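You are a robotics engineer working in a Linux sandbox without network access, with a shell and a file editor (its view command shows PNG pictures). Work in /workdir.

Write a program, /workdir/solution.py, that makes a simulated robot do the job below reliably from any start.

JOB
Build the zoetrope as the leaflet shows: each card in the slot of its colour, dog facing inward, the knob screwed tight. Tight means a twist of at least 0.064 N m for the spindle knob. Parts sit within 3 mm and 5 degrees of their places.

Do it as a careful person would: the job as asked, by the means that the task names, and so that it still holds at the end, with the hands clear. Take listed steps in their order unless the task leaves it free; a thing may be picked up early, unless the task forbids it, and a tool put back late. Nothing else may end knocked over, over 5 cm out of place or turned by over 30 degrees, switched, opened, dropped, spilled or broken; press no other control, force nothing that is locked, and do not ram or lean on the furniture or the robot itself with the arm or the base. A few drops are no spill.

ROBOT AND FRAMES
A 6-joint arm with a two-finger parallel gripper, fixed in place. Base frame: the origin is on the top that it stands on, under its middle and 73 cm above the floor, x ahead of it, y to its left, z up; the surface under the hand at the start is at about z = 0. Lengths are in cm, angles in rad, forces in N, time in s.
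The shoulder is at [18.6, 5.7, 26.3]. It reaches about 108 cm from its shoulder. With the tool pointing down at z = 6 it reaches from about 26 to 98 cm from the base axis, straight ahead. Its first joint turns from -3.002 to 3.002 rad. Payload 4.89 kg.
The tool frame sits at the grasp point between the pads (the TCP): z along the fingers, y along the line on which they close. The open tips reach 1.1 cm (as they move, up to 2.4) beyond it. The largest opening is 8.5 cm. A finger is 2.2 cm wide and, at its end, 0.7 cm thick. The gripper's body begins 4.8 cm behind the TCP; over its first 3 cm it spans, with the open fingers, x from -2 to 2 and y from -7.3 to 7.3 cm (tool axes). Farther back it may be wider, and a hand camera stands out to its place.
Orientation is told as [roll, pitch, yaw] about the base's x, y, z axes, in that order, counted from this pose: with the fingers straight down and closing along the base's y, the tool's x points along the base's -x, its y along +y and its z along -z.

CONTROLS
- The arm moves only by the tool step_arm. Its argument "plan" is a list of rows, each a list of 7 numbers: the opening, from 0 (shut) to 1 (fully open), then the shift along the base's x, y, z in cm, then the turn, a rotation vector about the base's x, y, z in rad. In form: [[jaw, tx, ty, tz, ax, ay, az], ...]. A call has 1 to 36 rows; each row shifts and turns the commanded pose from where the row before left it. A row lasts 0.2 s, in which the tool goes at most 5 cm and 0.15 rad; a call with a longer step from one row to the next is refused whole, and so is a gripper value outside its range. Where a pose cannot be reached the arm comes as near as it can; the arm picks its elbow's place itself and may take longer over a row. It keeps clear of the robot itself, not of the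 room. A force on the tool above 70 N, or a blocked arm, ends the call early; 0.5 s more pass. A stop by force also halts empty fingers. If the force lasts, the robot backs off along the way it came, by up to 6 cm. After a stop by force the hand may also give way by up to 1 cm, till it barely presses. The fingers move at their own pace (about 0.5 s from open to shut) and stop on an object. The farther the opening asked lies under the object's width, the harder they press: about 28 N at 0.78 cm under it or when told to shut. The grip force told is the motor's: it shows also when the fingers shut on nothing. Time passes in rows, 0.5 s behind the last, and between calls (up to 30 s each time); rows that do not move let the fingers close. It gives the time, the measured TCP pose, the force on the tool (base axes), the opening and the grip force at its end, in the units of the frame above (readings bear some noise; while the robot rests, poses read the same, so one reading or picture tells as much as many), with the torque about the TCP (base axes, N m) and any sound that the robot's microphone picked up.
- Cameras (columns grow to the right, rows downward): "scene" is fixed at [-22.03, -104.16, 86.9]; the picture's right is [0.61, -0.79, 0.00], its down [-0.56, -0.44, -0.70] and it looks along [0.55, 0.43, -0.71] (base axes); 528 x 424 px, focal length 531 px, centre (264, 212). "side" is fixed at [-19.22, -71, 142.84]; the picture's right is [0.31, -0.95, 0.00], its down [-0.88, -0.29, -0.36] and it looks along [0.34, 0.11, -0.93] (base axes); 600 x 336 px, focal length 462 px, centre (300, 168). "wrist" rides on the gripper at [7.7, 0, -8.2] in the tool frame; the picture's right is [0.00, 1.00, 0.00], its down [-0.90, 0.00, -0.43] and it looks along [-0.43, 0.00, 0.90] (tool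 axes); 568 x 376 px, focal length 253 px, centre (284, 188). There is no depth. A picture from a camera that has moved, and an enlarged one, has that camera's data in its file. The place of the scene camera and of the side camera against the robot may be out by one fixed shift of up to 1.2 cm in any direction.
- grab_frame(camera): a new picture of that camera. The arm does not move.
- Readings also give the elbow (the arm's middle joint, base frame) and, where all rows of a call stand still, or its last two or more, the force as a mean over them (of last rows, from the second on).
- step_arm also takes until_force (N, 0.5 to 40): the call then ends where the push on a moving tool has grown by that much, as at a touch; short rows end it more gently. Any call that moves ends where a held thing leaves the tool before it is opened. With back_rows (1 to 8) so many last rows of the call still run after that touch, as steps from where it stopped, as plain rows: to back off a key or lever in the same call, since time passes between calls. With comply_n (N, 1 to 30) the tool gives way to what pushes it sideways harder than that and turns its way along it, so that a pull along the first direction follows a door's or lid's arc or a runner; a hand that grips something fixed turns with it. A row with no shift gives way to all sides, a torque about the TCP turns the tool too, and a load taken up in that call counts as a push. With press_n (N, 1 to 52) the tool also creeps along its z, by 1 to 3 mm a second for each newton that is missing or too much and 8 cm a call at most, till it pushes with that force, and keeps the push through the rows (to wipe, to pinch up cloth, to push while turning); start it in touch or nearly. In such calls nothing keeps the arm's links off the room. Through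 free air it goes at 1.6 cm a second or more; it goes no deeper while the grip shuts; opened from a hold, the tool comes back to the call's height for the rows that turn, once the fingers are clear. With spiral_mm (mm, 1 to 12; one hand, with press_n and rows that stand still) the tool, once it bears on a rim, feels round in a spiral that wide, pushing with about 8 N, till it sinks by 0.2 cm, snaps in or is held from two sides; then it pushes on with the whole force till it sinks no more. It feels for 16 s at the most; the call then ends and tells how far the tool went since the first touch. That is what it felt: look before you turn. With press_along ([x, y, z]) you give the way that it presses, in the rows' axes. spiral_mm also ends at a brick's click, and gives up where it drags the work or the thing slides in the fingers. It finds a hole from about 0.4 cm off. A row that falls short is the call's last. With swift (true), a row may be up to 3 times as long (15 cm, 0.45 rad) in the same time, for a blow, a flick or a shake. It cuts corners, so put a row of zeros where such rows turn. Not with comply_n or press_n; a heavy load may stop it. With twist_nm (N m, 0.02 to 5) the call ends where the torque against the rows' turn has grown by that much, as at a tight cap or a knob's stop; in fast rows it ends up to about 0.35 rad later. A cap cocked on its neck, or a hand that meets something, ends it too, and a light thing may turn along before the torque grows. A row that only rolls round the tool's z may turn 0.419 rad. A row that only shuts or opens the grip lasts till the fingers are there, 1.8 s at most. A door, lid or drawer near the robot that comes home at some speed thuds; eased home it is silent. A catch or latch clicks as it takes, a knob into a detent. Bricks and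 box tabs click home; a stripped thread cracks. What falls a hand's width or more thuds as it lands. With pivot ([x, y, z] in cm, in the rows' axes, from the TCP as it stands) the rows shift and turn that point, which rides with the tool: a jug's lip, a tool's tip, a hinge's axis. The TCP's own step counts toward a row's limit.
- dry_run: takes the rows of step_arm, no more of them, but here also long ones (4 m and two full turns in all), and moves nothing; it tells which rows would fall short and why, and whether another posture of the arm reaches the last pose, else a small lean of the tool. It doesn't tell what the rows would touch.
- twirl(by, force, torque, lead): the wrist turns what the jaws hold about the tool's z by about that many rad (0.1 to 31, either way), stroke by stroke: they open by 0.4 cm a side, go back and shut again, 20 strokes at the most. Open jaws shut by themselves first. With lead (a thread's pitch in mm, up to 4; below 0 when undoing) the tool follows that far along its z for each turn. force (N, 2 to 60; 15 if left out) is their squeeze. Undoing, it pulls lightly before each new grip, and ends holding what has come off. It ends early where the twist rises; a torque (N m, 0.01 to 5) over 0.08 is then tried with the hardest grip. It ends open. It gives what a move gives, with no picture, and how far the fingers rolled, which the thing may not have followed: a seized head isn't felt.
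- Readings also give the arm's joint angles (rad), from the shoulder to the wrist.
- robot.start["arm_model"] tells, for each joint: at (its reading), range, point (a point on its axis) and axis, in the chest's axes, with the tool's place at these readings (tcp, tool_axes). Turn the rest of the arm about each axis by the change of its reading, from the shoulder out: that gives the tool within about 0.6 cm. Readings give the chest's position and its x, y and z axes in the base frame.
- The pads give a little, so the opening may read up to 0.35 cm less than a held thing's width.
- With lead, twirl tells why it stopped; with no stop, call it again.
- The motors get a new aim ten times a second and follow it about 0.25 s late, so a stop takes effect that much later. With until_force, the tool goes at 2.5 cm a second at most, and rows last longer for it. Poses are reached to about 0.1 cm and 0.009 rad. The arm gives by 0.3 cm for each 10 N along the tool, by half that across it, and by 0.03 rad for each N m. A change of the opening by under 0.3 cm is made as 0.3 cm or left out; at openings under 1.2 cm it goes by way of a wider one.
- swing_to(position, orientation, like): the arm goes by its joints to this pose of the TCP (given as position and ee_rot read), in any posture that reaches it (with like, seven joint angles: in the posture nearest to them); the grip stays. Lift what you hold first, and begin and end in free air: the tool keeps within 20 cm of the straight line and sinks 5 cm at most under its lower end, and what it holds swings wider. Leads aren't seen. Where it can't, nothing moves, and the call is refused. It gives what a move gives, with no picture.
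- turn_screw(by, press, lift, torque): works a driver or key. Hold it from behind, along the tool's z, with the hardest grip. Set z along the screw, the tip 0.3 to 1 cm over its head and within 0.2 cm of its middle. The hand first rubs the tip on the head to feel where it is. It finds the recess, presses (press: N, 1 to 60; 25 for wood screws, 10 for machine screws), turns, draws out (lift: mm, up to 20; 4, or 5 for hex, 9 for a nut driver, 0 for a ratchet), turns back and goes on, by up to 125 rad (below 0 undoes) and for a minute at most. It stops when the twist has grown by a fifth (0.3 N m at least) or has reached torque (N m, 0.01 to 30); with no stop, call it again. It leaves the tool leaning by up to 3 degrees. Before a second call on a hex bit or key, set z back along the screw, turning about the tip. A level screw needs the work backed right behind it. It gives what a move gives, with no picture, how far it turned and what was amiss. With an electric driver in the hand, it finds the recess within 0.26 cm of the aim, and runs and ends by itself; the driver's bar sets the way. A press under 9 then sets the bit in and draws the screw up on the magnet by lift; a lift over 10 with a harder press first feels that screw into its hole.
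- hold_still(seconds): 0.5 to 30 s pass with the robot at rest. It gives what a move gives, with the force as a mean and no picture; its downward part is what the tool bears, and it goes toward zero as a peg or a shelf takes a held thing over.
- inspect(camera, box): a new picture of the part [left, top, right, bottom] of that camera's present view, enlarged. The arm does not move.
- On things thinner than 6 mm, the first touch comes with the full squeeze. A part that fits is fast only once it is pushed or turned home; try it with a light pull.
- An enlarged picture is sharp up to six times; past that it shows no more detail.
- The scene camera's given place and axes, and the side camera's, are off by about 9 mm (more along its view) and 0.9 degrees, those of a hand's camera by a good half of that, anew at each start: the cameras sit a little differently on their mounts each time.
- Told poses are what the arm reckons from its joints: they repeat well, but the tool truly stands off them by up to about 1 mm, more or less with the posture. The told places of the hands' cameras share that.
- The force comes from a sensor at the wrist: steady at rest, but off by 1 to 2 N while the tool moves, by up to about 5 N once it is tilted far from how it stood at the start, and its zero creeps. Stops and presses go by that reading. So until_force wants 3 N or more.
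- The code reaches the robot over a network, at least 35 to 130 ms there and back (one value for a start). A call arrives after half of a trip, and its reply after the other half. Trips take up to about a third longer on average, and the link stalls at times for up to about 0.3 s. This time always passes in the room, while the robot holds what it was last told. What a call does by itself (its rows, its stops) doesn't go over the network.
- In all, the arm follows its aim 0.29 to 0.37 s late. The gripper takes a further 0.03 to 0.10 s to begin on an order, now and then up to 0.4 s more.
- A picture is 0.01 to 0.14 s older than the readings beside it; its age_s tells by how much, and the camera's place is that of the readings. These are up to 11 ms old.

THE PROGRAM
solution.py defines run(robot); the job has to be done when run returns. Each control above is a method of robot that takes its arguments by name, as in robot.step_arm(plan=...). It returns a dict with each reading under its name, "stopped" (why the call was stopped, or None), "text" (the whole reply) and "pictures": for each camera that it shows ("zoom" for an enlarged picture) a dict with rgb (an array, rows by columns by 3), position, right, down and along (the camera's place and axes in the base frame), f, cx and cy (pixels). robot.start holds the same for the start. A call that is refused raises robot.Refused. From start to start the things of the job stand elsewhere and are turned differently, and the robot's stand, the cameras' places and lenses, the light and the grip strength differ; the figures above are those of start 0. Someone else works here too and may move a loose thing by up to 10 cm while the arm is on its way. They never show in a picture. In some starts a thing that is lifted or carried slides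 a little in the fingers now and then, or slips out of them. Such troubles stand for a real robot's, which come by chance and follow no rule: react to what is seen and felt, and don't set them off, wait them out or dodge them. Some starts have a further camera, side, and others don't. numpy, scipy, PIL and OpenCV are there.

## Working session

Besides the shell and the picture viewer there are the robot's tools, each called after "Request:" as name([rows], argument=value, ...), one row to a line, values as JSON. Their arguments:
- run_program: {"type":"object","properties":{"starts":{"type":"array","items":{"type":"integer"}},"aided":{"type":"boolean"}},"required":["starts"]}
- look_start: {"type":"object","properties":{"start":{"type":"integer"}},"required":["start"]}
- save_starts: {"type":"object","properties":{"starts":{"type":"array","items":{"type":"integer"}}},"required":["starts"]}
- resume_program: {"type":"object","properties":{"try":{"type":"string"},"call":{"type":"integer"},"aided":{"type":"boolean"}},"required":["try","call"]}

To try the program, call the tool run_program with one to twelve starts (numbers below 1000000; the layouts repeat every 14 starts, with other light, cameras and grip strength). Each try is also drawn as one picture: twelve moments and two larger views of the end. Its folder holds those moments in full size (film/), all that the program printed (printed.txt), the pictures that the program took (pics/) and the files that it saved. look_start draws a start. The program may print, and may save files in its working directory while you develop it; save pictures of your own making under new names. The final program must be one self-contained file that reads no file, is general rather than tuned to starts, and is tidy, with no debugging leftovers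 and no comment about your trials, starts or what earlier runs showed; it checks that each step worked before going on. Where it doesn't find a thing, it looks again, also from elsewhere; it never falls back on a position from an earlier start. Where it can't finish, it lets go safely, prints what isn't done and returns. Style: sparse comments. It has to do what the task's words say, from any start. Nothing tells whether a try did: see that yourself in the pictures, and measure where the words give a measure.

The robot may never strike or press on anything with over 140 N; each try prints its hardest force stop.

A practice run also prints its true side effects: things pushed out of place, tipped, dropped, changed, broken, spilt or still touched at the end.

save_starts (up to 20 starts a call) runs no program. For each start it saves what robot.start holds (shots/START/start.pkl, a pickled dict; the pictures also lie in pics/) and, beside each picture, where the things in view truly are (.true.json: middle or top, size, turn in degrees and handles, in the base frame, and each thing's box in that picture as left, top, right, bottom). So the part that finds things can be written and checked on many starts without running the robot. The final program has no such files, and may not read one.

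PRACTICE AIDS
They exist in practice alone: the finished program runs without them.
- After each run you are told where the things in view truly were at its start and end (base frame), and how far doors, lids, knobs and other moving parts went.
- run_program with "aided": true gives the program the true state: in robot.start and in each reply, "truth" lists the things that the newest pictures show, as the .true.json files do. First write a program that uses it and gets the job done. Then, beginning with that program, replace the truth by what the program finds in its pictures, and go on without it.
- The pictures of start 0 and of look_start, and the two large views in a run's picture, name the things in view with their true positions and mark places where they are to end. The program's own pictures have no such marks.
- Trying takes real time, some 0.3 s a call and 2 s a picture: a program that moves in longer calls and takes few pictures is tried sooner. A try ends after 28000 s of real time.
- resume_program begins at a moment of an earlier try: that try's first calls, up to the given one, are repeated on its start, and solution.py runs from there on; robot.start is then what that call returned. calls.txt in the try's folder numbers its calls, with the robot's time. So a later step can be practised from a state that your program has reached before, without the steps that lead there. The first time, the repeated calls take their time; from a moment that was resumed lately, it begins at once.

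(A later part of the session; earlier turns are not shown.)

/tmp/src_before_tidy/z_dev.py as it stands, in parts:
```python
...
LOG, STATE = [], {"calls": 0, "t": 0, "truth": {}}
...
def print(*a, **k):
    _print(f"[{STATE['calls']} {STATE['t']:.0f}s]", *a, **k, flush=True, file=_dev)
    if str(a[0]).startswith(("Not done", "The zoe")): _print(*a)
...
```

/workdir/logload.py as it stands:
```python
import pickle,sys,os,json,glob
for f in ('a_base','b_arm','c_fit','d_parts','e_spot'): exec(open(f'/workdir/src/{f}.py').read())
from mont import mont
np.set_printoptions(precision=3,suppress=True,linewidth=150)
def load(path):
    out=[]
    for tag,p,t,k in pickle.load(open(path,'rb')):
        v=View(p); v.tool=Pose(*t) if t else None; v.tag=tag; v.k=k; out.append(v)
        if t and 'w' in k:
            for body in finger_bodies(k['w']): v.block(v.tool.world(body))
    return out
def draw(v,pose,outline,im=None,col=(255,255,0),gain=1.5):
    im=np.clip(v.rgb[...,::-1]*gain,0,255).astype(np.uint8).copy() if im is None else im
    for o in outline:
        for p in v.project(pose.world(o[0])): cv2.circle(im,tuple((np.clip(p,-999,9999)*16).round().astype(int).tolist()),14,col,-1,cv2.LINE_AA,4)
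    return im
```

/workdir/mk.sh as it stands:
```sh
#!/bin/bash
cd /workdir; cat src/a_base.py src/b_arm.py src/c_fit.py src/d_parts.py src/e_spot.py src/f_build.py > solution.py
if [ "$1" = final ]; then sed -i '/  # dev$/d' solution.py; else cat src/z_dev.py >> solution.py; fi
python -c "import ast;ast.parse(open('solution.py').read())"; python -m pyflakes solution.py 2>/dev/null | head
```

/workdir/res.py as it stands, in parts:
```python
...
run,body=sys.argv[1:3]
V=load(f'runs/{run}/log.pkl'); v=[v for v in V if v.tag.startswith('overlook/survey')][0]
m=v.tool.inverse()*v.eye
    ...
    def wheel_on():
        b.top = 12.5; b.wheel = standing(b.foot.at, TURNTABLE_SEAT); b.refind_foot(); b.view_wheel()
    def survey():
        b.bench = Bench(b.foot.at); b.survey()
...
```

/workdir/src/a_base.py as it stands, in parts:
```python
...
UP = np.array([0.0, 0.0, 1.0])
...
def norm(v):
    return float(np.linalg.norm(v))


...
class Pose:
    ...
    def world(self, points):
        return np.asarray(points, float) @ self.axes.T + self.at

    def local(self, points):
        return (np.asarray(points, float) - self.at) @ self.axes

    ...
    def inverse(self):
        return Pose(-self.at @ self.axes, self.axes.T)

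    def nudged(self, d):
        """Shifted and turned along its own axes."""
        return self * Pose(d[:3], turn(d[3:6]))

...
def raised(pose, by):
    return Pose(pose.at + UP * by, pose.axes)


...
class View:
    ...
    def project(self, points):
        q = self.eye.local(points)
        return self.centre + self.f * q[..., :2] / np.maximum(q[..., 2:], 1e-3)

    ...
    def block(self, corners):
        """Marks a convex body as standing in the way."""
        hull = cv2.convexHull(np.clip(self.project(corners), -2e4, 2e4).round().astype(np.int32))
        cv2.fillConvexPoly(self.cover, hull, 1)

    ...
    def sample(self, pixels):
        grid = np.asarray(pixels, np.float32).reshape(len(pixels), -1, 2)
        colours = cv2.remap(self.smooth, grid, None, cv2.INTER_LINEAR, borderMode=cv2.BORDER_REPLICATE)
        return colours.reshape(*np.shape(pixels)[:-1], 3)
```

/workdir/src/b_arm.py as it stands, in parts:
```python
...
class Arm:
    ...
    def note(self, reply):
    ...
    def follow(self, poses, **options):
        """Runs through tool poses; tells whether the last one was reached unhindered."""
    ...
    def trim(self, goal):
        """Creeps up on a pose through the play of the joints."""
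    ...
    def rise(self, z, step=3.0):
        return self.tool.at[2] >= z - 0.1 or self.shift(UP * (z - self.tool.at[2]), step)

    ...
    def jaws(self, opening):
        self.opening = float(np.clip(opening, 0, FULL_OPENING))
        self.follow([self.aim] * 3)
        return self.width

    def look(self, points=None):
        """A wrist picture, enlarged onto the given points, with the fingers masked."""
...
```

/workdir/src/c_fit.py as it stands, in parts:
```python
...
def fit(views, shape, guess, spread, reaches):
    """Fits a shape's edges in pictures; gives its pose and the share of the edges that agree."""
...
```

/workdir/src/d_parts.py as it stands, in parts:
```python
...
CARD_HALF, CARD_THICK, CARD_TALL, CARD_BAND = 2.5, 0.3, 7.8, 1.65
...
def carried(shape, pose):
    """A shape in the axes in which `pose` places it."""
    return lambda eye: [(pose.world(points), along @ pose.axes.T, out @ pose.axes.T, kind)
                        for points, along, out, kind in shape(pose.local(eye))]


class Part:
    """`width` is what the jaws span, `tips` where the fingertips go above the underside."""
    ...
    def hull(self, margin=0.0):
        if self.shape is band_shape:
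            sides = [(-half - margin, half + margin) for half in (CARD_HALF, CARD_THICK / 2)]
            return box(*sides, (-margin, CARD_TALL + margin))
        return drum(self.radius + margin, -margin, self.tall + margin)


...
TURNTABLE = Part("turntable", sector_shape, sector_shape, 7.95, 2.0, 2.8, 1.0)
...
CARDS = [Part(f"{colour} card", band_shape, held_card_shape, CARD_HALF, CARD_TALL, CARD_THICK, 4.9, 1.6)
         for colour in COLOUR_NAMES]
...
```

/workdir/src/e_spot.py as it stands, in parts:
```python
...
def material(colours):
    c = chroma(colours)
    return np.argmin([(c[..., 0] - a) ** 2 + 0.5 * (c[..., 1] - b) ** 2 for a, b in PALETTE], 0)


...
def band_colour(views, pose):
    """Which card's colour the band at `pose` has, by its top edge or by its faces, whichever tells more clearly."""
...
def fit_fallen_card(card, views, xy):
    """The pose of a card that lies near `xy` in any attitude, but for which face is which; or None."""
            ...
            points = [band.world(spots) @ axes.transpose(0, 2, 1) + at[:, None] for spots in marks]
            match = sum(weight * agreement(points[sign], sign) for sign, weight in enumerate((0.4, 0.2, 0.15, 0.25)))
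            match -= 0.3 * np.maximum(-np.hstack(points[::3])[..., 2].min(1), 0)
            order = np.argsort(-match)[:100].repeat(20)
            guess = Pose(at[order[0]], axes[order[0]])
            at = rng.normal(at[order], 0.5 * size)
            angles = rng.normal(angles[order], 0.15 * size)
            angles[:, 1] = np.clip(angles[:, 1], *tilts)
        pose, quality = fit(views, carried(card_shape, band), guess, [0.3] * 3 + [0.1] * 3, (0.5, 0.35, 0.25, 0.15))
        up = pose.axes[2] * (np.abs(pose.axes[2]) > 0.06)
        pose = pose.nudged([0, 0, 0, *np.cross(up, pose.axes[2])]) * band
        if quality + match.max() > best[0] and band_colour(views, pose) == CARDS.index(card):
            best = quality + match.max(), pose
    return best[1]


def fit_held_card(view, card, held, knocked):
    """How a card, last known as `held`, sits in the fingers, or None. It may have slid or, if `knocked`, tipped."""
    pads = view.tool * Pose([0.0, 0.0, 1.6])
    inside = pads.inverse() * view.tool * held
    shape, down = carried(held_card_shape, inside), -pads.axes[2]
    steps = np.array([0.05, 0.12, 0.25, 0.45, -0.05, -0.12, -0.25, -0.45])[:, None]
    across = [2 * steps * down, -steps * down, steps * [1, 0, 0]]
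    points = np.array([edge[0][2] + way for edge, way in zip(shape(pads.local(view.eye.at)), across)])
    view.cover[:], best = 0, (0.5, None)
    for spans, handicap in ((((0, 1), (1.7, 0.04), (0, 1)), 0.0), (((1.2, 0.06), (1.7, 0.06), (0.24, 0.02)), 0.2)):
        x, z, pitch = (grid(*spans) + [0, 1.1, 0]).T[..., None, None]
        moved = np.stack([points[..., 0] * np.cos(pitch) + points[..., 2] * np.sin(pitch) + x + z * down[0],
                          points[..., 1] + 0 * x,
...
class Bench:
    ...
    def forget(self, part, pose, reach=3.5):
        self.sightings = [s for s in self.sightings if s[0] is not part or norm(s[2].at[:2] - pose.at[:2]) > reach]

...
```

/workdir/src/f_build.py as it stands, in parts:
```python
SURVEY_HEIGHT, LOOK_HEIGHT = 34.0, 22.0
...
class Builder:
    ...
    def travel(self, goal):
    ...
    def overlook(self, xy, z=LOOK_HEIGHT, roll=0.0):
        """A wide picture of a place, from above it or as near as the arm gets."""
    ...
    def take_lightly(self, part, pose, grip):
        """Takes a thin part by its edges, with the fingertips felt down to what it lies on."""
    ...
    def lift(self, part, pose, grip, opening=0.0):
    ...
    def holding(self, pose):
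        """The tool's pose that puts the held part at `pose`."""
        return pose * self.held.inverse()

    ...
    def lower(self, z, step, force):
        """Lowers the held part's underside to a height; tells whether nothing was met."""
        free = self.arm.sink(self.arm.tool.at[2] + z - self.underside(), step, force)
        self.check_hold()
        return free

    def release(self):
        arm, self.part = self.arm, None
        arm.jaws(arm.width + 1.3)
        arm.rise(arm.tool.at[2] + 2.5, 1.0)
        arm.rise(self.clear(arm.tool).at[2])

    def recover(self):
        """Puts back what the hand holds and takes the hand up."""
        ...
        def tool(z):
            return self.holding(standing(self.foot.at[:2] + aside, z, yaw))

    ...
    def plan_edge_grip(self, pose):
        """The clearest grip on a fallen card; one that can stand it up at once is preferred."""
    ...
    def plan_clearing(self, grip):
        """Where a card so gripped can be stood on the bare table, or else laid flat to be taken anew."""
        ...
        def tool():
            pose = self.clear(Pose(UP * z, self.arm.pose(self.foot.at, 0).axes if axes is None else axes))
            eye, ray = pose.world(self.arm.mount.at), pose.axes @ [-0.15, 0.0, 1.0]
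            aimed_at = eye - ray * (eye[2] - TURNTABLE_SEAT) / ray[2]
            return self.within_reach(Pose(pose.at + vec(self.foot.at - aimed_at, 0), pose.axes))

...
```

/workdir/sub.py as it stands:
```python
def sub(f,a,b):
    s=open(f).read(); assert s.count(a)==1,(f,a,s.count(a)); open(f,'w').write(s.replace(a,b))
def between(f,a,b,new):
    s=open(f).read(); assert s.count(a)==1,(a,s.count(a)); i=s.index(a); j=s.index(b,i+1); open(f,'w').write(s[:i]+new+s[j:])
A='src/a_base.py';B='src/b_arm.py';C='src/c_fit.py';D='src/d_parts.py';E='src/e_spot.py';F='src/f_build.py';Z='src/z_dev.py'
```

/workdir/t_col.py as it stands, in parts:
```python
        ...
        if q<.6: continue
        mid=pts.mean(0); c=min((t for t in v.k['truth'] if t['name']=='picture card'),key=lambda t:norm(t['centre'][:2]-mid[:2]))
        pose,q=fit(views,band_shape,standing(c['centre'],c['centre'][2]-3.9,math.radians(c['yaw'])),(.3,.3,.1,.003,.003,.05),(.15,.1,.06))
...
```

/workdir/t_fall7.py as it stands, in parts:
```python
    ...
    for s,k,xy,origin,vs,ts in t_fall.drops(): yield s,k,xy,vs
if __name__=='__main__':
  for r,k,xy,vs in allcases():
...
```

```bash
cd /workdir && cat > /tmp/ed.py <<'EOF'
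from sub import *
sub(E, '''        pose, quality = fit(views, carried(card_shape, band), guess, [0.3] * 3 + [0.1] * 3, (0.5, 0.35, 0.25, 0.15))
        up = pose.axes[2] * (np.abs(pose.axes[2]) > 0.06)
        pose = pose.nudged([0, 0, 0, *np.cross(up, pose.axes[2])]) * band
        if quality + match.max() > best[0] and band_colour(views, pose) == CARDS.index(card):
            best = quality + match.max(), pose
    return best[1]
''', '''        pose, quality = fit(views, carried(card_shape, band), guess, [0.3] * 3 + [0.1] * 3, (0.5, 0.35, 0.25, 0.15))
        if quality + match.max() > best[0] and band_colour(views, pose * band) == CARDS.index(card):
            best = quality + match.max(), pose * band, quality
    return best[1] and levelled(views, *best[1:])


def levelled(views, pose, quality):
    """A card's pose with those of its edges level that look nearly so."""
    centre = Pose(UP * CARD_TALL / 2)
    pose, shape = pose * centre, carried(card_shape, centre.inverse())
    for slope in (0.25, 0.12, 0.06):
        up = pose.axes[2] * (np.abs(pose.axes[2]) > slope)
        guess = pose.nudged([0, 0, 0, *np.cross(up / norm(up), pose.axes[2])])
        turns = 0.1 * ((up != 0) if np.count_nonzero(up) == 1 else (up == 0))
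        level, level_quality = fit(views, shape, guess, [0.3] * 3 + list(turns), (0.35, 0.25, 0.15))
        print("   level", slope, np.round(pose.axes[2], 2), round(quality, 2), round(level_quality, 2), level.at)  # dev
        if level_quality > quality - 0.08:
            return level * centre.inverse()
    return pose * centre.inverse()
''')
EOF
PYTHONPATH=. python /tmp/ed.py
cat > t_lev.py <<'EOF'
from logload import *
import multiprocessing as mp, io, contextlib
def job(run):
    V=load(f'runs/{run}/log.pkl'); out=io.StringIO()
    S=[v for v in V if v.tag.startswith(('overlook/stand_up','overlook/run'))]
    with contextlib.redirect_stdout(out):
      for i in range(0,len(S)-2,3):
        vs=S[i:i+3]
        F=vs[0].k['fits']
        if not F: continue
        q,pts=max(F,key=lambda f:f[0]); xy=pts.mean(0)
        best=None
        for card in CARDS:
            n=sum((material(v.sample(v.project(pts[None]+np.random.default_rng(0).normal(0,.4,(5,len(pts),3)))))==CARDS.index(card)).sum() for v in vs)
            if not best or n>best[0]: best=(n,card)
        T=[t for v in vs for t in (v.k['truth'] or []) if t['name']=='picture card']
        t=min(T,key=lambda t:norm(t['centre']-xy)) if T else None
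        print(run,vs[-1].k['call'],best[1].name,t and (t['centre'],t['tilt']))
        p=fit_fallen_card(best[1],vs,xy)
        print('    ->',p and (p.world(UP*3.9),p.axes[2]))
    return out.getvalue()
if __name__=='__main__':
    with mp.Pool(6) as P:
        for o in P.imap(job,sys.argv[1:]): print(o)
EOF
nproc; time python t_lev.py 047_start100 041_start66 041_start71 041_start67 041_start70 040_start71 040_start70 038_start54 2>&1 | cut -c1-150
```

```text
2
047_start100 32 green card ([34.9, -20.1, 0.2], 90)
   level 0.25 [ 0.   -1.    0.01] 0.97 0.98 [ 34.842 -20.138   0.08 ]
    -> (array([ 34.842, -20.138,   0.08 ]), array([ 0., -1.,  0.]))
047_start100 70 green card ([63.8, -38.5, 0.2], 90)
   level 0.25 [-0.03  1.    0.01] 0.97 0.97 [ 63.762 -38.525   0.109]
    -> (array([ 63.762, -38.525,   0.109]), array([-0.,  1.,  0.]))
047_start100 111 green card ([58.6, -51.9, 0.2], 90)
   level 0.25 [-0.03  1.    0.  ] 0.94 0.96 [ 58.63  -51.96    0.152]
    -> (array([ 58.63 , -51.96 ,   0.152]), array([-0.,  1.,  0.]))
047_start100 147 green card ([63.2, -37.7, 0.2], 90)
   level 0.25 [-0.01 -1.    0.02] 0.98 0.98 [ 63.154 -37.79    0.094]
    -> (array([ 63.154, -37.79 ,   0.094]), array([-0., -1.,  0.]))
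047_start100 185 green card ([60.3, -51.4, 0.2], 90)
   level 0.25 [0.01 1.   0.  ] 0.95 0.97 [ 60.356 -51.38    0.075]
    -> (array([ 60.356, -51.38 ,   0.075]), array([0., 1., 0.]))
047_start100 222 green card ([63.3, -37.8, 0.2], 90)
   level 0.25 [0.01 1.   0.03] 0.97 0.96 [ 63.258 -37.87    0.142]
    -> (array([ 63.258, -37.87 ,   0.142]), array([0., 1., 0.]))
047_start100 253 green card ([50.5, -48.3, 0.2], 90)
   level 0.25 [ 0.01 -1.    0.01] 0.82 0.8 [ 50.455 -48.351   0.184]
    -> (array([ 50.455, -48.351,   0.184]), array([ 0., -1.,  0.]))
047_start100 292 green card ([63.2, -37.8, 0.2], 90)
   level 0.25 [-0.01 -1.    0.04] 0.78 0.78 [ 63.132 -37.898   0.13 ]
    -> (array([ 63.132, -37.898,   0.13 ]), array([-0., -1.,  0.]))
047_start100 328 green card ([57.5, -52.7, 0.2], 90)
   level 0.25 [ 0.    1.   -0.01] 0.75 0.76 [ 57.489 -52.694   0.18 ]
    -> (array([ 57.489, -52.694,   0.18 ]), array([ 0.,  1., -0.]))
047_start100 359 green card ([63.2, -37.8, 0.2], 90)
   level 0.25 [-0.02  1.    0.06] 0.8 0.78 [ 63.193 -37.857   0.234]
    -> (array([ 63.193, -37.857,   0.234]), array([-0.,  1.,  0.]))
047_start100 397 green card ([56.2, -49.2, 3.9], 0)
   level 0.25 [0.01 0.   1.  ] 0.6 0.6 [ 56.199 -49.224   3.924]
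    -> (array([ 56.199, -49.224,   3.924]), array([0., 0., 1.]))
047_start100 410 green card ([52.4, -47.0, 0.2], 90)
   level 0.25 [ 0.   -1.    0.01] 0.98 0.97 [ 52.376 -47.044   0.154]
    -> (array([ 52.376, -47.044,   0.154]), array([ 0., -1.,  0.]))
047_start100 445 green card ([63.2, -37.8, 0.2], 90)
   level 0.25 [ 0.01 -1.    0.02] 0.98 0.98 [ 63.184 -37.879   0.131]
    -> (array([ 63.184, -37.879,   0.131]), array([ 0., -1.,  0.]))
047_start100 486 green card ([56.6, -49.2, 3.9], 0)
   level 0.25 [-0.01 -0.01  1.  ] 0.71 0.71 [ 56.597 -49.245   3.909]
    -> (array([ 56.597, -49.245,   3.909]), array([-0., -0.,  1.]))
047_start100 499 green card ([60.4, -51.4, 0.2], 90)
   level 0.25 [-0.01 -1.   -0.  ] 0.95 0.96 [ 60.379 -51.423   0.121]
    -> (array([ 60.379, -51.423,   0.121]), array([-0., -1., -0.]))
047_start100 535 green card ([63.2, -37.8, 0.2], 90)
   level 0.25 [ 0.   -1.    0.03] 0.98 0.98 [ 63.163 -37.802   0.161]
    -> (array([ 63.163, -37.802,   0.161]), array([ 0., -1.,  0.]))
047_start100 572 green card ([56.1, -49.3, 3.9], 0)
   level 0.25 [0.02 0.   1.  ] 0.73 0.73 [ 56.094 -49.349   3.999]
    -> (array([ 56.094, -49.349,   3.999]), array([0., 0., 1.]))
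047_start100 585 green card ([52.3, -47.1, 0.2], 90)
   level 0.25 [-0.12  0.99  0.03] 0.85 0.84 [ 52.308 -47.139   0.152]
    -> (array([ 52.308, -47.139,   0.152]), array([-0.,  1.,  0.]))
047_start100 622 green card ([52.3, -47.1, 0.2], 90)
   level 0.25 [ 0.04 -1.    0.02] 0.85 0.85 [ 52.321 -47.082   0.217]
    -> (array([ 52.321, -47.082,   0.217]), array([ 0., -1.,  0.]))
047_start100 658 green card ([52.3, -47.1, 0.2], 90)
   level 0.25 [-0.13  0.99  0.04] 0.86 0.84 [ 52.317 -47.15    0.24 ]
    -> (array([ 52.317, -47.15 ,   0.24 ]), array([-0.,  1.,  0.]))

041_start66 834 red card ([32.0, -33.3, 5.8], 42)
   level 0.25 [ 0.04 -0.67  0.74] 0.65 0.57 [ 31.941 -33.216   5.828]
    -> (array([ 31.941, -33.216,   5.828]), array([ 0.   , -0.668,  0.745]))
041_start66 870 red card ([19.4, -32.1, 0.2], 90)
   level 0.25 [0.   1.   0.01] 0.93 0.93 [ 19.399 -32.026   0.083]
    -> (array([ 19.399, -32.026,   0.083]), array([0., 1., 0.]))
041_start66 903 red card ([19.4, -32.2, 0.2], 90)
   level 0.25 [-0.    1.    0.01] 0.93 0.93 [ 19.384 -32.153   0.123]
    -> (array([ 19.384, -32.153,   0.123]), array([-0.,  1.,  0.]))
041_start66 934 red card ([8.2, -43.7, 0.2], 90)
   level 0.25 [ 0.   -1.    0.02] 0.96 0.95 [  8.139 -43.642   0.119]
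    -> (array([  8.139, -43.642,   0.119]), array([ 0., -1.,  0.]))
041_start66 969 red card ([14.4, -29.0, 0.2], 90)
   level 0.25 [ 0.   -1.    0.01] 0.98 0.97 [ 14.343 -29.009   0.135]
    -> (array([ 14.343, -29.009,   0.135]), array([ 0., -1.,  0.]))
041_start66 1010 red card ([9.4, -42.5, 0.2], 90)
   level 0.25 [-0.    1.    0.01] 0.98 0.98 [  9.322 -42.489   0.066]
    -> (array([  9.322, -42.489,   0.066]), array([-0.,  1.,  0.]))
041_start66 1055 red card ([16.5, -29.3, 3.9], 0)
   level 0.25 [-0.01 -0.    1.  ] 0.67 0.67 [ 16.486 -29.317   4.007]
    -> (array([ 16.486, -29.317,   4.007]), array([-0., -0.,  1.]))
041_start66 1144 orange card ([34.8, -62.1, 5.5], 0)
   level 0.25 [0.   0.01 1.  ] 0.63 0.63 [ 34.759 -62.127   5.573]
    -> (array([ 34.759, -62.127,   5.573]), array([0., 0., 1.]))
041_start66 1276 green card ([35.0, -71.4, 5.5], 3)
   level 0.25 [-0.01 -0.08  1.  ] 0.67 0.49 [ 34.84  -71.369   5.548]
   level 0.12 [-0.01 -0.08  1.  ] 0.67 0.49 [ 34.84  -71.369   5.548]
   level 0.06 [-0.01 -0.08  1.  ] 0.67 0.71 [ 34.993 -71.471   5.574]
    -> (array([ 34.993, -71.471,   5.574]), array([-0.   , -0.078,  0.997]))
041_start66 1353 teal card ([33.0, -21.3, 2.8], 90)
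   level 0.25 [ 0.45 -0.89  0.01] 0.64 0.62 [ 32.93  -21.313   2.761]
    -> (array([ 32.93 , -21.313,   2.761]), array([ 0.442, -0.897,  0.   ]))
041_start66 1392 teal card ([17.0, -35.9, 0.2], 90)
   level 0.25 [-0.01  1.    0.05] 0.74 0.75 [ 16.897 -35.921   0.146]
    -> (array([ 16.897, -35.921,   0.146]), array([-0.,  1.,  0.]))
041_start66 1429 teal card ([9.9, -59.6, 0.2], 90)
   level 0.25 [-0.01 -1.   -0.01] 0.7 0.73 [  9.802 -59.545   0.188]
    -> (array([  9.802, -59.545,   0.188]), array([-0., -1., -0.]))
041_start66 1460 teal card ([9.9, -60.7, 0.2], 90)
   level 0.25 [-0.01 -1.   -0.01] 0.72 0.74 [  9.773 -60.683   0.149]
    -> (array([  9.773, -60.683,   0.149]), array([-0., -1., -0.]))
041_start66 1496 teal card ([17.2, -35.3, 3.9], 0)
   level 0.25 [ 0.   -0.02  1.  ] 0.65 0.67 [ 17.236 -35.266   3.903]
    -> (array([ 17.236, -35.266,   3.903]), array([ 0., -0.,  1.]))

041_start71 350 red card ([26.2, -38.4, 6.5], 26)
   level 0.25 [0.41 0.12 0.91] 0.62 0.41 [ 26.145 -38.533   6.596]
   level 0.12 [0.41 0.12 0.91] 0.62 0.62 [ 26.194 -38.386   6.457]
    -> (array([ 26.194, -38.386,   6.457]), array([0.406, 0.121, 0.906]))
041_start71 374 red card ([26.2, -38.1, 6.2], 34)
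   level 0.25 [0.52 0.19 0.83] 0.61 0.36 [ 26.133 -38.102   6.189]
   level 0.12 [0.52 0.19 0.83] 0.61 0.61 [ 26.204 -38.11    6.225]
    -> (array([ 26.204, -38.11 ,   6.225]), array([0.517, 0.194, 0.834]))
041_start71 402 red card ([27.1, -36.9, 2.0], 118)
   level 0.25 [ 0.01 -0.88 -0.48] 0.62 0.62 [ 27.105 -36.89    2.015]
    -> (array([ 27.105, -36.89 ,   2.015]), array([ 0.   , -0.876, -0.482]))
041_start71 439 red card ([12.6, -42.2, 0.2], 90)
   level 0.25 [ 0.   -1.    0.04] 0.77 0.76 [ 12.628 -42.147   0.279]
    -> (array([ 12.628, -42.147,   0.279]), array([ 0., -1.,  0.]))
041_start71 475 red card ([0.9, -57.1, 0.2], 90)
   level 0.25 [-0.01 -1.    0.  ] 0.76 0.76 [  0.911 -57.078   0.275]
    -> (array([  0.911, -57.078,   0.275]), array([-0., -1.,  0.]))
041_start71 519 red card ([13.8, -41.6, 0.2], 90)
   level 0.25 [ 0.   -1.    0.04] 0.81 0.8 [ 13.825 -41.561   0.218]
    -> (array([ 13.825, -41.561,   0.218]), array([ 0., -1.,  0.]))
041_start71 552 red card ([4.6, -53.7, 3.9], 1)
   level 0.25 [-0.   -0.02  1.  ] 0.66 0.56 [  4.587 -53.732   3.998]
   level 0.12 [-0.   -0.02  1.  ] 0.66 0.56 [  4.587 -53.732   3.998]
   level 0.06 [-0.   -0.02  1.  ] 0.66 0.56 [  4.587 -53.732   3.998]
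    -> (array([  4.651, -53.7  ,   3.992]), array([-0.003, -0.024,  1.   ]))
041_start71 633 orange card ([27.4, -58.8, 3.3], 38)
   level 0.25 [-0.03  0.58  0.81] 0.67 0.65 [ 27.277 -58.813   3.028]
    -> (array([ 27.277, -58.813,   3.028]), array([-0.   ,  0.574,  0.819]))
041_start71 657 orange card ([27.6, -58.8, 3.2], 36)
   level 0.25 [-0.03 -0.56  0.83] 0.73 0.64 [ 27.588 -58.875   2.913]
   level 0.12 [-0.03 -0.56  0.83] 0.73 0.64 [ 27.588 -58.875   2.913]
   level 0.06 [-0.03 -0.56  0.83] 0.73 0.64 [ 27.588 -58.875   2.913]
    -> (array([ 27.595, -58.849,   3.05 ]), array([-0.028, -0.56 ,  0.828]))
041_start71 681 orange card ([27.6, -58.8, 3.2], 36)
   level 0.25 [0.04 0.55 0.83] 0.65 0.63 [ 27.585 -58.868   2.886]
    -> (array([ 27.585, -58.868,   2.886]), array([0.   , 0.555, 0.832]))
041_start71 714 orange card ([27.6, -58.8, 3.2], 36)
   level 0.25 [-0.02 -0.57  0.82] 0.64 0.65 [ 27.578 -58.823   3.166]
    -> (array([ 27.578, -58.823,   3.166]), array([-0.   , -0.582,  0.813]))

041_start67 369 red card ([34.5, -48.4, 2.2], 59)
   level 0.25 [0.   0.84 0.55] 0.67 0.68 [ 34.525 -48.384   2.255]
    -> (array([ 34.525, -48.384,   2.255]), array([0.   , 0.836, 0.549]))
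041_start67 402 red card ([23.5, -64.8, 0.2], 90)
   level 0.25 [-0.02  1.    0.04] 0.76 0.77 [ 23.456 -64.855   0.286]
    -> (array([ 23.456, -64.855,   0.286]), array([-0.,  1.,  0.]))
041_start67 446 red card ([1.1, -40.7, 3.9], 1)
   level 0.25 [ 0.   -0.02  1.  ] 0.7 0.68 [  0.946 -40.718   3.753]
    -> (array([  0.946, -40.718,   3.753]), array([ 0., -0.,  1.]))
041_start67 462 red card ([1.1, -40.7, 3.9], 1)
   level 0.25 [ 0.01 -0.01  1.  ] 0.66 0.68 [  1.014 -40.744   3.849]
    -> (array([  1.014, -40.744,   3.849]), array([ 0., -0.,  1.]))
041_start67 478 red card ([1.1, -40.7, 3.9], 1)
   level 0.25 [-0.01  0.01  1.  ] 0.67 0.67 [  0.973 -40.743   3.807]
    -> (array([  0.973, -40.743,   3.807]), array([-0.,  0.,  1.]))
041_start67 494 red card ([1.1, -40.7, 3.9], 1)
   level 0.25 [ 0.01 -0.01  1.  ] 0.67 0.69 [  0.948 -40.718   3.792]
    -> (array([  0.948, -40.718,   3.792]), array([ 0., -0.,  1.]))

041_start70 408 red card ([33.6, -44.7, 5.6], 31)
   level 0.25 [0.5  0.09 0.86] 0.63 0.45 [ 33.751 -44.813   5.243]
   level 0.12 [0.5  0.09 0.86] 0.63 0.45 [ 33.751 -44.813   5.243]
   level 0.06 [0.5  0.09 0.86] 0.63 0.64 [ 33.623 -44.736   5.511]
    -> (array([ 33.623, -44.736,   5.511]), array([0.498, 0.088, 0.862]))
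041_start70 430 red card ([33.7, -44.1, 5.2], 40)
   level 0.25 [0.62 0.2  0.76] 0.66 0.42 [ 33.572 -43.967   5.24 ]
   level 0.12 [0.62 0.2  0.76] 0.66 0.66 [ 33.736 -44.063   5.275]
    -> (array([ 33.736, -44.063,   5.275]), array([0.619, 0.198, 0.76 ]))
041_start70 451 red card ([37.4, -45.1, 1.0], 98)
   level 0.25 [ 0.15  0.98 -0.13] 0.7 0.68 [ 37.442 -45.051   0.826]
    -> (array([ 37.442, -45.051,   0.826]), array([ 0.001,  1.   , -0.001]))
041_start70 477 red card ([37.5, -45.1, 1.0], 98)
   level 0.25 [ 0.12  0.99 -0.12] 0.75 0.68 [ 37.567 -45.081   0.736]
    -> (array([ 37.567, -45.081,   0.736]), array([ 0.001,  1.   , -0.001]))

040_start71 537 teal card ([22.8, -26.0, 5.5], 2)
   level 0.25 [-0.01 -0.03  1.  ] 0.74 0.62 [ 22.75  -26.032   5.619]
   level 0.12 [-0.01 -0.03  1.  ] 0.74 0.62 [ 22.75  -26.032   5.619]
   level 0.06 [-0.01 -0.03  1.  ] 0.74 0.62 [ 22.75  -26.032   5.619]
    -> (array([ 22.871, -26.041,   5.602]), array([-0.01 , -0.034,  0.999]))
040_start71 621 blue card ([32.7, -58.2, 2.0], 62)
   level 0.25 [ 0.02 -0.99  0.14] 0.67 0.63 [ 32.706 -57.883   3.378]
    -> (array([ 32.706, -57.883,   3.378]), array([ 0., -1.,  0.]))
040_start71 633 blue card ([32.7, -58.2, 2.0], 62)
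   level 0.25 [-0.01  0.85  0.53] 0.6 0.62 [ 32.747 -58.308   1.848]
    -> (array([ 32.747, -58.308,   1.848]), array([-0.   ,  0.85 ,  0.527]))
040_start71 645 blue card ([22.9, -46.4, 8.6], 0)
    -> None

040_start70 459 orange card ([39.7, -68.7, 5.5], 2)
   level 0.25 [-0.01  0.02  1.  ] 0.67 0.63 [ 39.844 -68.71    5.572]
    -> (array([ 39.844, -68.71 ,   5.572]), array([-0.,  0.,  1.]))
040_start70 717 purple card ([34.8, -67.1, 2.5], 90)
    -> None
040_start70 729 purple card ([34.8, -67.1, 2.5], 90)
   level 0.25 [0.96 0.23 0.14] 0.4 0.28 [ 28.888 -56.516   4.588]
   level 0.12 [0.96 0.23 0.14] 0.4 0.39 [ 28.899 -56.526   4.693]
    -> (array([ 28.899, -56.526,   4.693]), array([0.964, 0.228, 0.139]))

038_start54 30 orange card ([63.3, -28.4, 0.2], 90)
   level 0.25 [-0.05  1.    0.  ] 0.97 0.95 [ 63.228 -28.494   0.234]
    -> (array([ 63.228, -28.494,   0.234]), array([-0.,  1.,  0.]))
038_start54 69 orange card ([32.8, -25.4, 0.2], 90)
   level 0.25 [ 0.01 -1.    0.05] 0.97 0.94 [ 32.766 -25.451   0.206]
    -> (array([ 32.766, -25.451,   0.206]), array([ 0., -1.,  0.]))
038_start54 108 orange card ([32.3, -37.7, 0.2], 90)
   level 0.25 [-0.01  1.    0.01] 0.79 0.76 [ 32.276 -37.688   0.219]
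    -> (array([ 32.276, -37.688,   0.219]), array([-0.,  1.,  0.]))
038_start54 144 orange card ([43.8, -47.7, 0.2], 90)
   level 0.25 [-0.02 -1.    0.04] 0.76 0.78 [ 43.739 -47.684   0.174]
    -> (array([ 43.739, -47.684,   0.174]), array([-0., -1.,  0.]))
038_start54 181 orange card ([34.0, -35.7, 3.9], 2)
   level 0.25 [-0.01 -0.03  1.  ] 0.75 0.61 [ 33.937 -35.827   3.967]
   level 0.12 [-0.01 -0.03  1.  ] 0.75 0.61 [ 33.937 -35.827   3.967]
   level 0.06 [-0.01 -0.03  1.  ] 0.75 0.61 [ 33.937 -35.827   3.967]
    -> (array([ 33.964, -35.749,   3.949]), array([-0.009, -0.032,  0.999]))

real	1m7.708s
user	1m55.291s
sys	0m6.938s
```

```bash
cd /workdir && cat > h_rel.txt <<'EOF'
wheel_on(); survey(); card = CARDS[3]; b.brought = set(CARDS[:3]); STATE["extra"] = 3000
edgewise = Part(card.name, band_shape, None, CARD_HALF, CARD_TALL, 2 * CARD_HALF, CARD_TALL - 2.4)
xy = np.array(XY + (0,)); rng = np.random.default_rng(1); n = 0
def tilt(place):
    v = arm.look(place.world(card.hull(1.0)))
    t = min([t for t in STATE["last"] if t["name"] == "picture card"], key=lambda t: norm(t["centre"] - place.world(UP * 3.9)))
    return t["tilt"], np.round(place.local(t["centre"]), 1)
while n < N:
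    views = [b.overlook(xy, LOOK_HEIGHT, roll) for roll in (-2.1, 0.0, 2.1)]
    for v in views: v.block(b.wheel.world(TURNTABLE.hull()))
    pose = fit_fallen_card(card, views, xy)
    for v in views: b.note(v)
    b.bench.forget(card, pose, 66); b.tried = []
    grip = b.plan_edge_grip(pose); place = b.plan_clearing(pose.inverse() * grip)
    up = place.axes[2, 2] > 0.5
    try:
        b.take_lightly(edgewise, pose, grip)
        b.travel(raised(b.holding(place), 2.0)); arm.trim(raised(b.holding(place), 1.0))
        xy = place.world(UP * 3.9)
        if not up:
            b.lower(-0.6, 0.08, 3.0); b.release(); continue
        print("NOTE fresh; tool z in card", place.axes.T @ arm.tool.axes[:, 2]); err = (0, 0)
        while n < N:
            kind = KINDS[n % len(KINDS)]; n += 1
            b.lower(-0.6, 0.08, 3.0)
            if "p" in kind: arm.follow([arm.aim] * 6, press_n=3.0, press_along=[0.0, 0.0, -1.0])
            t0 = tilt(place); f = arm.force; b.part = None
            if "s" in kind: arm.jaws(5.12); w = arm.width; arm.jaws(5.5)
            else: w = 0
            arm.jaws(6.3)
            t1 = tilt(place); robot.hold_still(seconds=4.0); t2 = tilt(place)
            print("NOTE", kind, np.degrees(err), "F", f, w, t0, t1, t2, "FELL" if t2[0] > 5 else "")
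            if t2[0] > 5: b.release(); break
            b.lift(edgewise, place, arm.tool, 4.8) if False else None
            arm.jaws(5.25); arm.jaws(4.8); b.part = edgewise; b.held = arm.tool.inverse() * place
            err = rng.uniform(-1, 1, 2) * np.radians([0.5, 0.7])
            arm.rise(arm.tool.at[2] + 1.0, 0.5); arm.trim(raised(b.holding(place.nudged([0, 0, 0, *err, 0])), 1.0))
    except Trouble as e:
        print("NOTE trouble", e); b.recover()
EOF
python res.py 044_start100 "XY, N, KINDS = (35., -20.), 40, ['a', 's', 'p', 'ps']
$(cat h_rel.txt)"
```

```text
(no output)
```

Request:
resume_program(try="043_start100", call=592, aided=true)

```text
start 100: the program ran to its end; ended at 1971 s after 550 calls; force stops 0; side effects: none; picture: runs/048_start100/film.png
truly, at the start (base frame, cm): zoetrope foot middle [51.8, -19.1, 4.1], turned -39.0 degrees; picture card middle [49.6, -0.8, 5.5], turned -59.0 degrees; picture card middle [68.0, -24.5, 5.5], turned -39.0 degrees; picture card middle [49.8, 8.6, 5.5], turned -59.0 degrees; picture card middle [77.4, -25.7, 5.5], turned -39.0 degrees; picture card middle [45.5, 6.1, 5.5], turned -59.0 degrees; picture card middle [71.1, -20.6, 5.5], turned -39.0 degrees; picture card middle [74.2, -29.6, 5.5], turned -39.0 degrees; picture card middle [53.9, 1.8, 5.5], turned -59.0 degrees; slotted turntable middle [90.3, -39.2, 1.4], turned 166.0 degrees; rim ring middle [29.2, 17.0, 0.7], turned 136.0 degrees; bearing collar middle [57.4, -5.3, 0.9], turned -129.0 degrees; nylon washer middle [44.4, -35.2, 2.3], turned 154.0 degrees; nylon washer middle [49.4, -37.6, 2.3], turned 154.0 degrees; spindle knob middle [63.8, -13.0, 1.2], turned 37.0 degrees; card rack middle [49.7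, 3.9, 1.5], turned -59.0 degrees
truly, at the end (base frame, cm): zoetrope foot middle [51.8, -19.2, 4.1], turned -44.0 degrees; picture card middle [49.0, -25.4, 8.6], turned 156.0 degrees; picture card middle [45.4, -21.7, 8.5], turned 111.0 degrees; picture card middle [45.6, -16.4, 8.6], turned 66.0 degrees; picture card middle [59.4, -31.8, 2.5], turned 29.0 degrees; picture card middle [45.5, 6.1, 5.5], turned -60.0 degrees; picture card middle [71.2, -20.7, 5.5], turned -40.0 degrees; picture card middle [74.0, -29.8, 5.5], turned -40.0 degrees; picture card middle [53.9, 1.7, 5.5], turned -60.0 degrees; slotted turntable middle [51.8, -19.2, 5.5], turned 156.0 degrees; rim ring middle [29.2, 17.0, 0.7], turned 136.0 degrees; spindle knob middle [51.8, -19.2, 8.5], turned 133.0 degrees; peg block middle [46.9, -36.4, 1.3], turned -26.0 degrees; card rack middle [72.7, -25.1, 1.5], turned -40.0 degrees
CRASH
```

```bash
cd /workdir; grep NOTE runs/048_start100/dev.txt | cut -c1-200; tail -12 runs/048_start100/dev.txt | cut -c1-200
```

```text
[86 1113s] NOTE fresh; tool z in card [-0.   -0.71 -0.7 ]
[92 1123s] NOTE a [0. 0.] F [ 0.9  0.1 -1.2] 0 (0, array([0. , 0. , 3.9])) (90, array([ 0. , -4.4,  0.2])) (90, array([ 0. , -4.4,  0.2])) FELL
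[123 1178s] NOTE trouble it slipped out of the fingers
[129 1184s]    NOTE after green card | picture card [57.6, -51.8, 0.2] 90
[199 1320s] NOTE fresh; tool z in card [ 0.    0.71 -0.71]
[207 1333s] NOTE s [0. 0.] F [ 0.9  0.5 -0.8] 5.11 (1, array([-0. , -0. ,  3.9])) (90, array([-0. ,  4.4,  0.2])) (90, array([-0. ,  4.4,  0.2])) FELL
[278 1482s] NOTE trouble it slipped out of the fingers
[284 1488s]    NOTE after green card | picture card [63.7, -45.1, 0.2] 90
[316 1551s] NOTE fresh; tool z in card [-0.   -0.7  -0.71]
[323 1564s] NOTE p [0. 0.] F [-0.7 -0.5  3.9] 0 (1, array([ 0. , -0. ,  3.9])) (0, array([ 0. , -0. ,  3.9])) (0, array([ 0. , -0. ,  3.9])) 
[336 1586s] NOTE ps [0.01 0.63] F [ 0.2 -0.1  1.5] 5.11 (1, array([ 0. , -0. ,  3.9])) (1, array([ 0. , -0. ,  3.9])) (1, array([ 0. , -0. ,  3.9])) 
[351 1608s] NOTE a [-0.36  0.63] F [ 0.6 -0.5  0.9] 0 (1, array([-0.1, -0.1,  3.9])) (90, array([-0.1,  4.3,  0.2])) (90, array([-0.1,  4.3,  0.2])) FELL
[420 1744s] NOTE fresh; tool z in card [ 0.    0.71 -0.7 ]
[428 1758s] NOTE s [0. 0.] F [ 0.9  0.2 -0.9] 5.11 (0, array([ 0. , -0.1,  3.9])) (90, array([-0.1,  4.3,  0.2])) (90, array([-0.1,  4.3,  0.2])) FELL
[500 1885s] NOTE trouble it slipped out of the fingers
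[507 1893s]    NOTE after green card | picture card [56.0, -50.5, 0.2] 90
[535 1948s] NOTE trouble it slipped out of the fingers
[541 1957s]    NOTE after green card | picture card [59.4, -31.8, 2.5] 90
[541 1957s]    NOTE after green card | picture card [74.0, -29.8, 5.5] 3
[541 1957s]    NOTE after green card | picture card [59.4, -31.8, 2.5] 90
[541 1957s]    NOTE after green card | picture card [74.0, -29.8, 5.5] 3
[550 1971s] Traceback (most recent call last):
  File "solution.py", line 1914, in run
    grip = b.plan_edge_grip(pose); place = b.plan_clearing(pose.inverse() * grip)
  File "solution.py", line 1843, in wrapped
    r = f(self, *a, **k)
  File "solution.py", line 1623, in plan_edge_grip
    hand, obstacles = hand_points(2 * CARD_HALF + 1.0), self.obstacles(pose.world(UP * CARD_TALL / 2), 5.5)
                                                                       ^^^^^^^^^^
AttributeError: 'NoneType' object has no attribute 'world'
```

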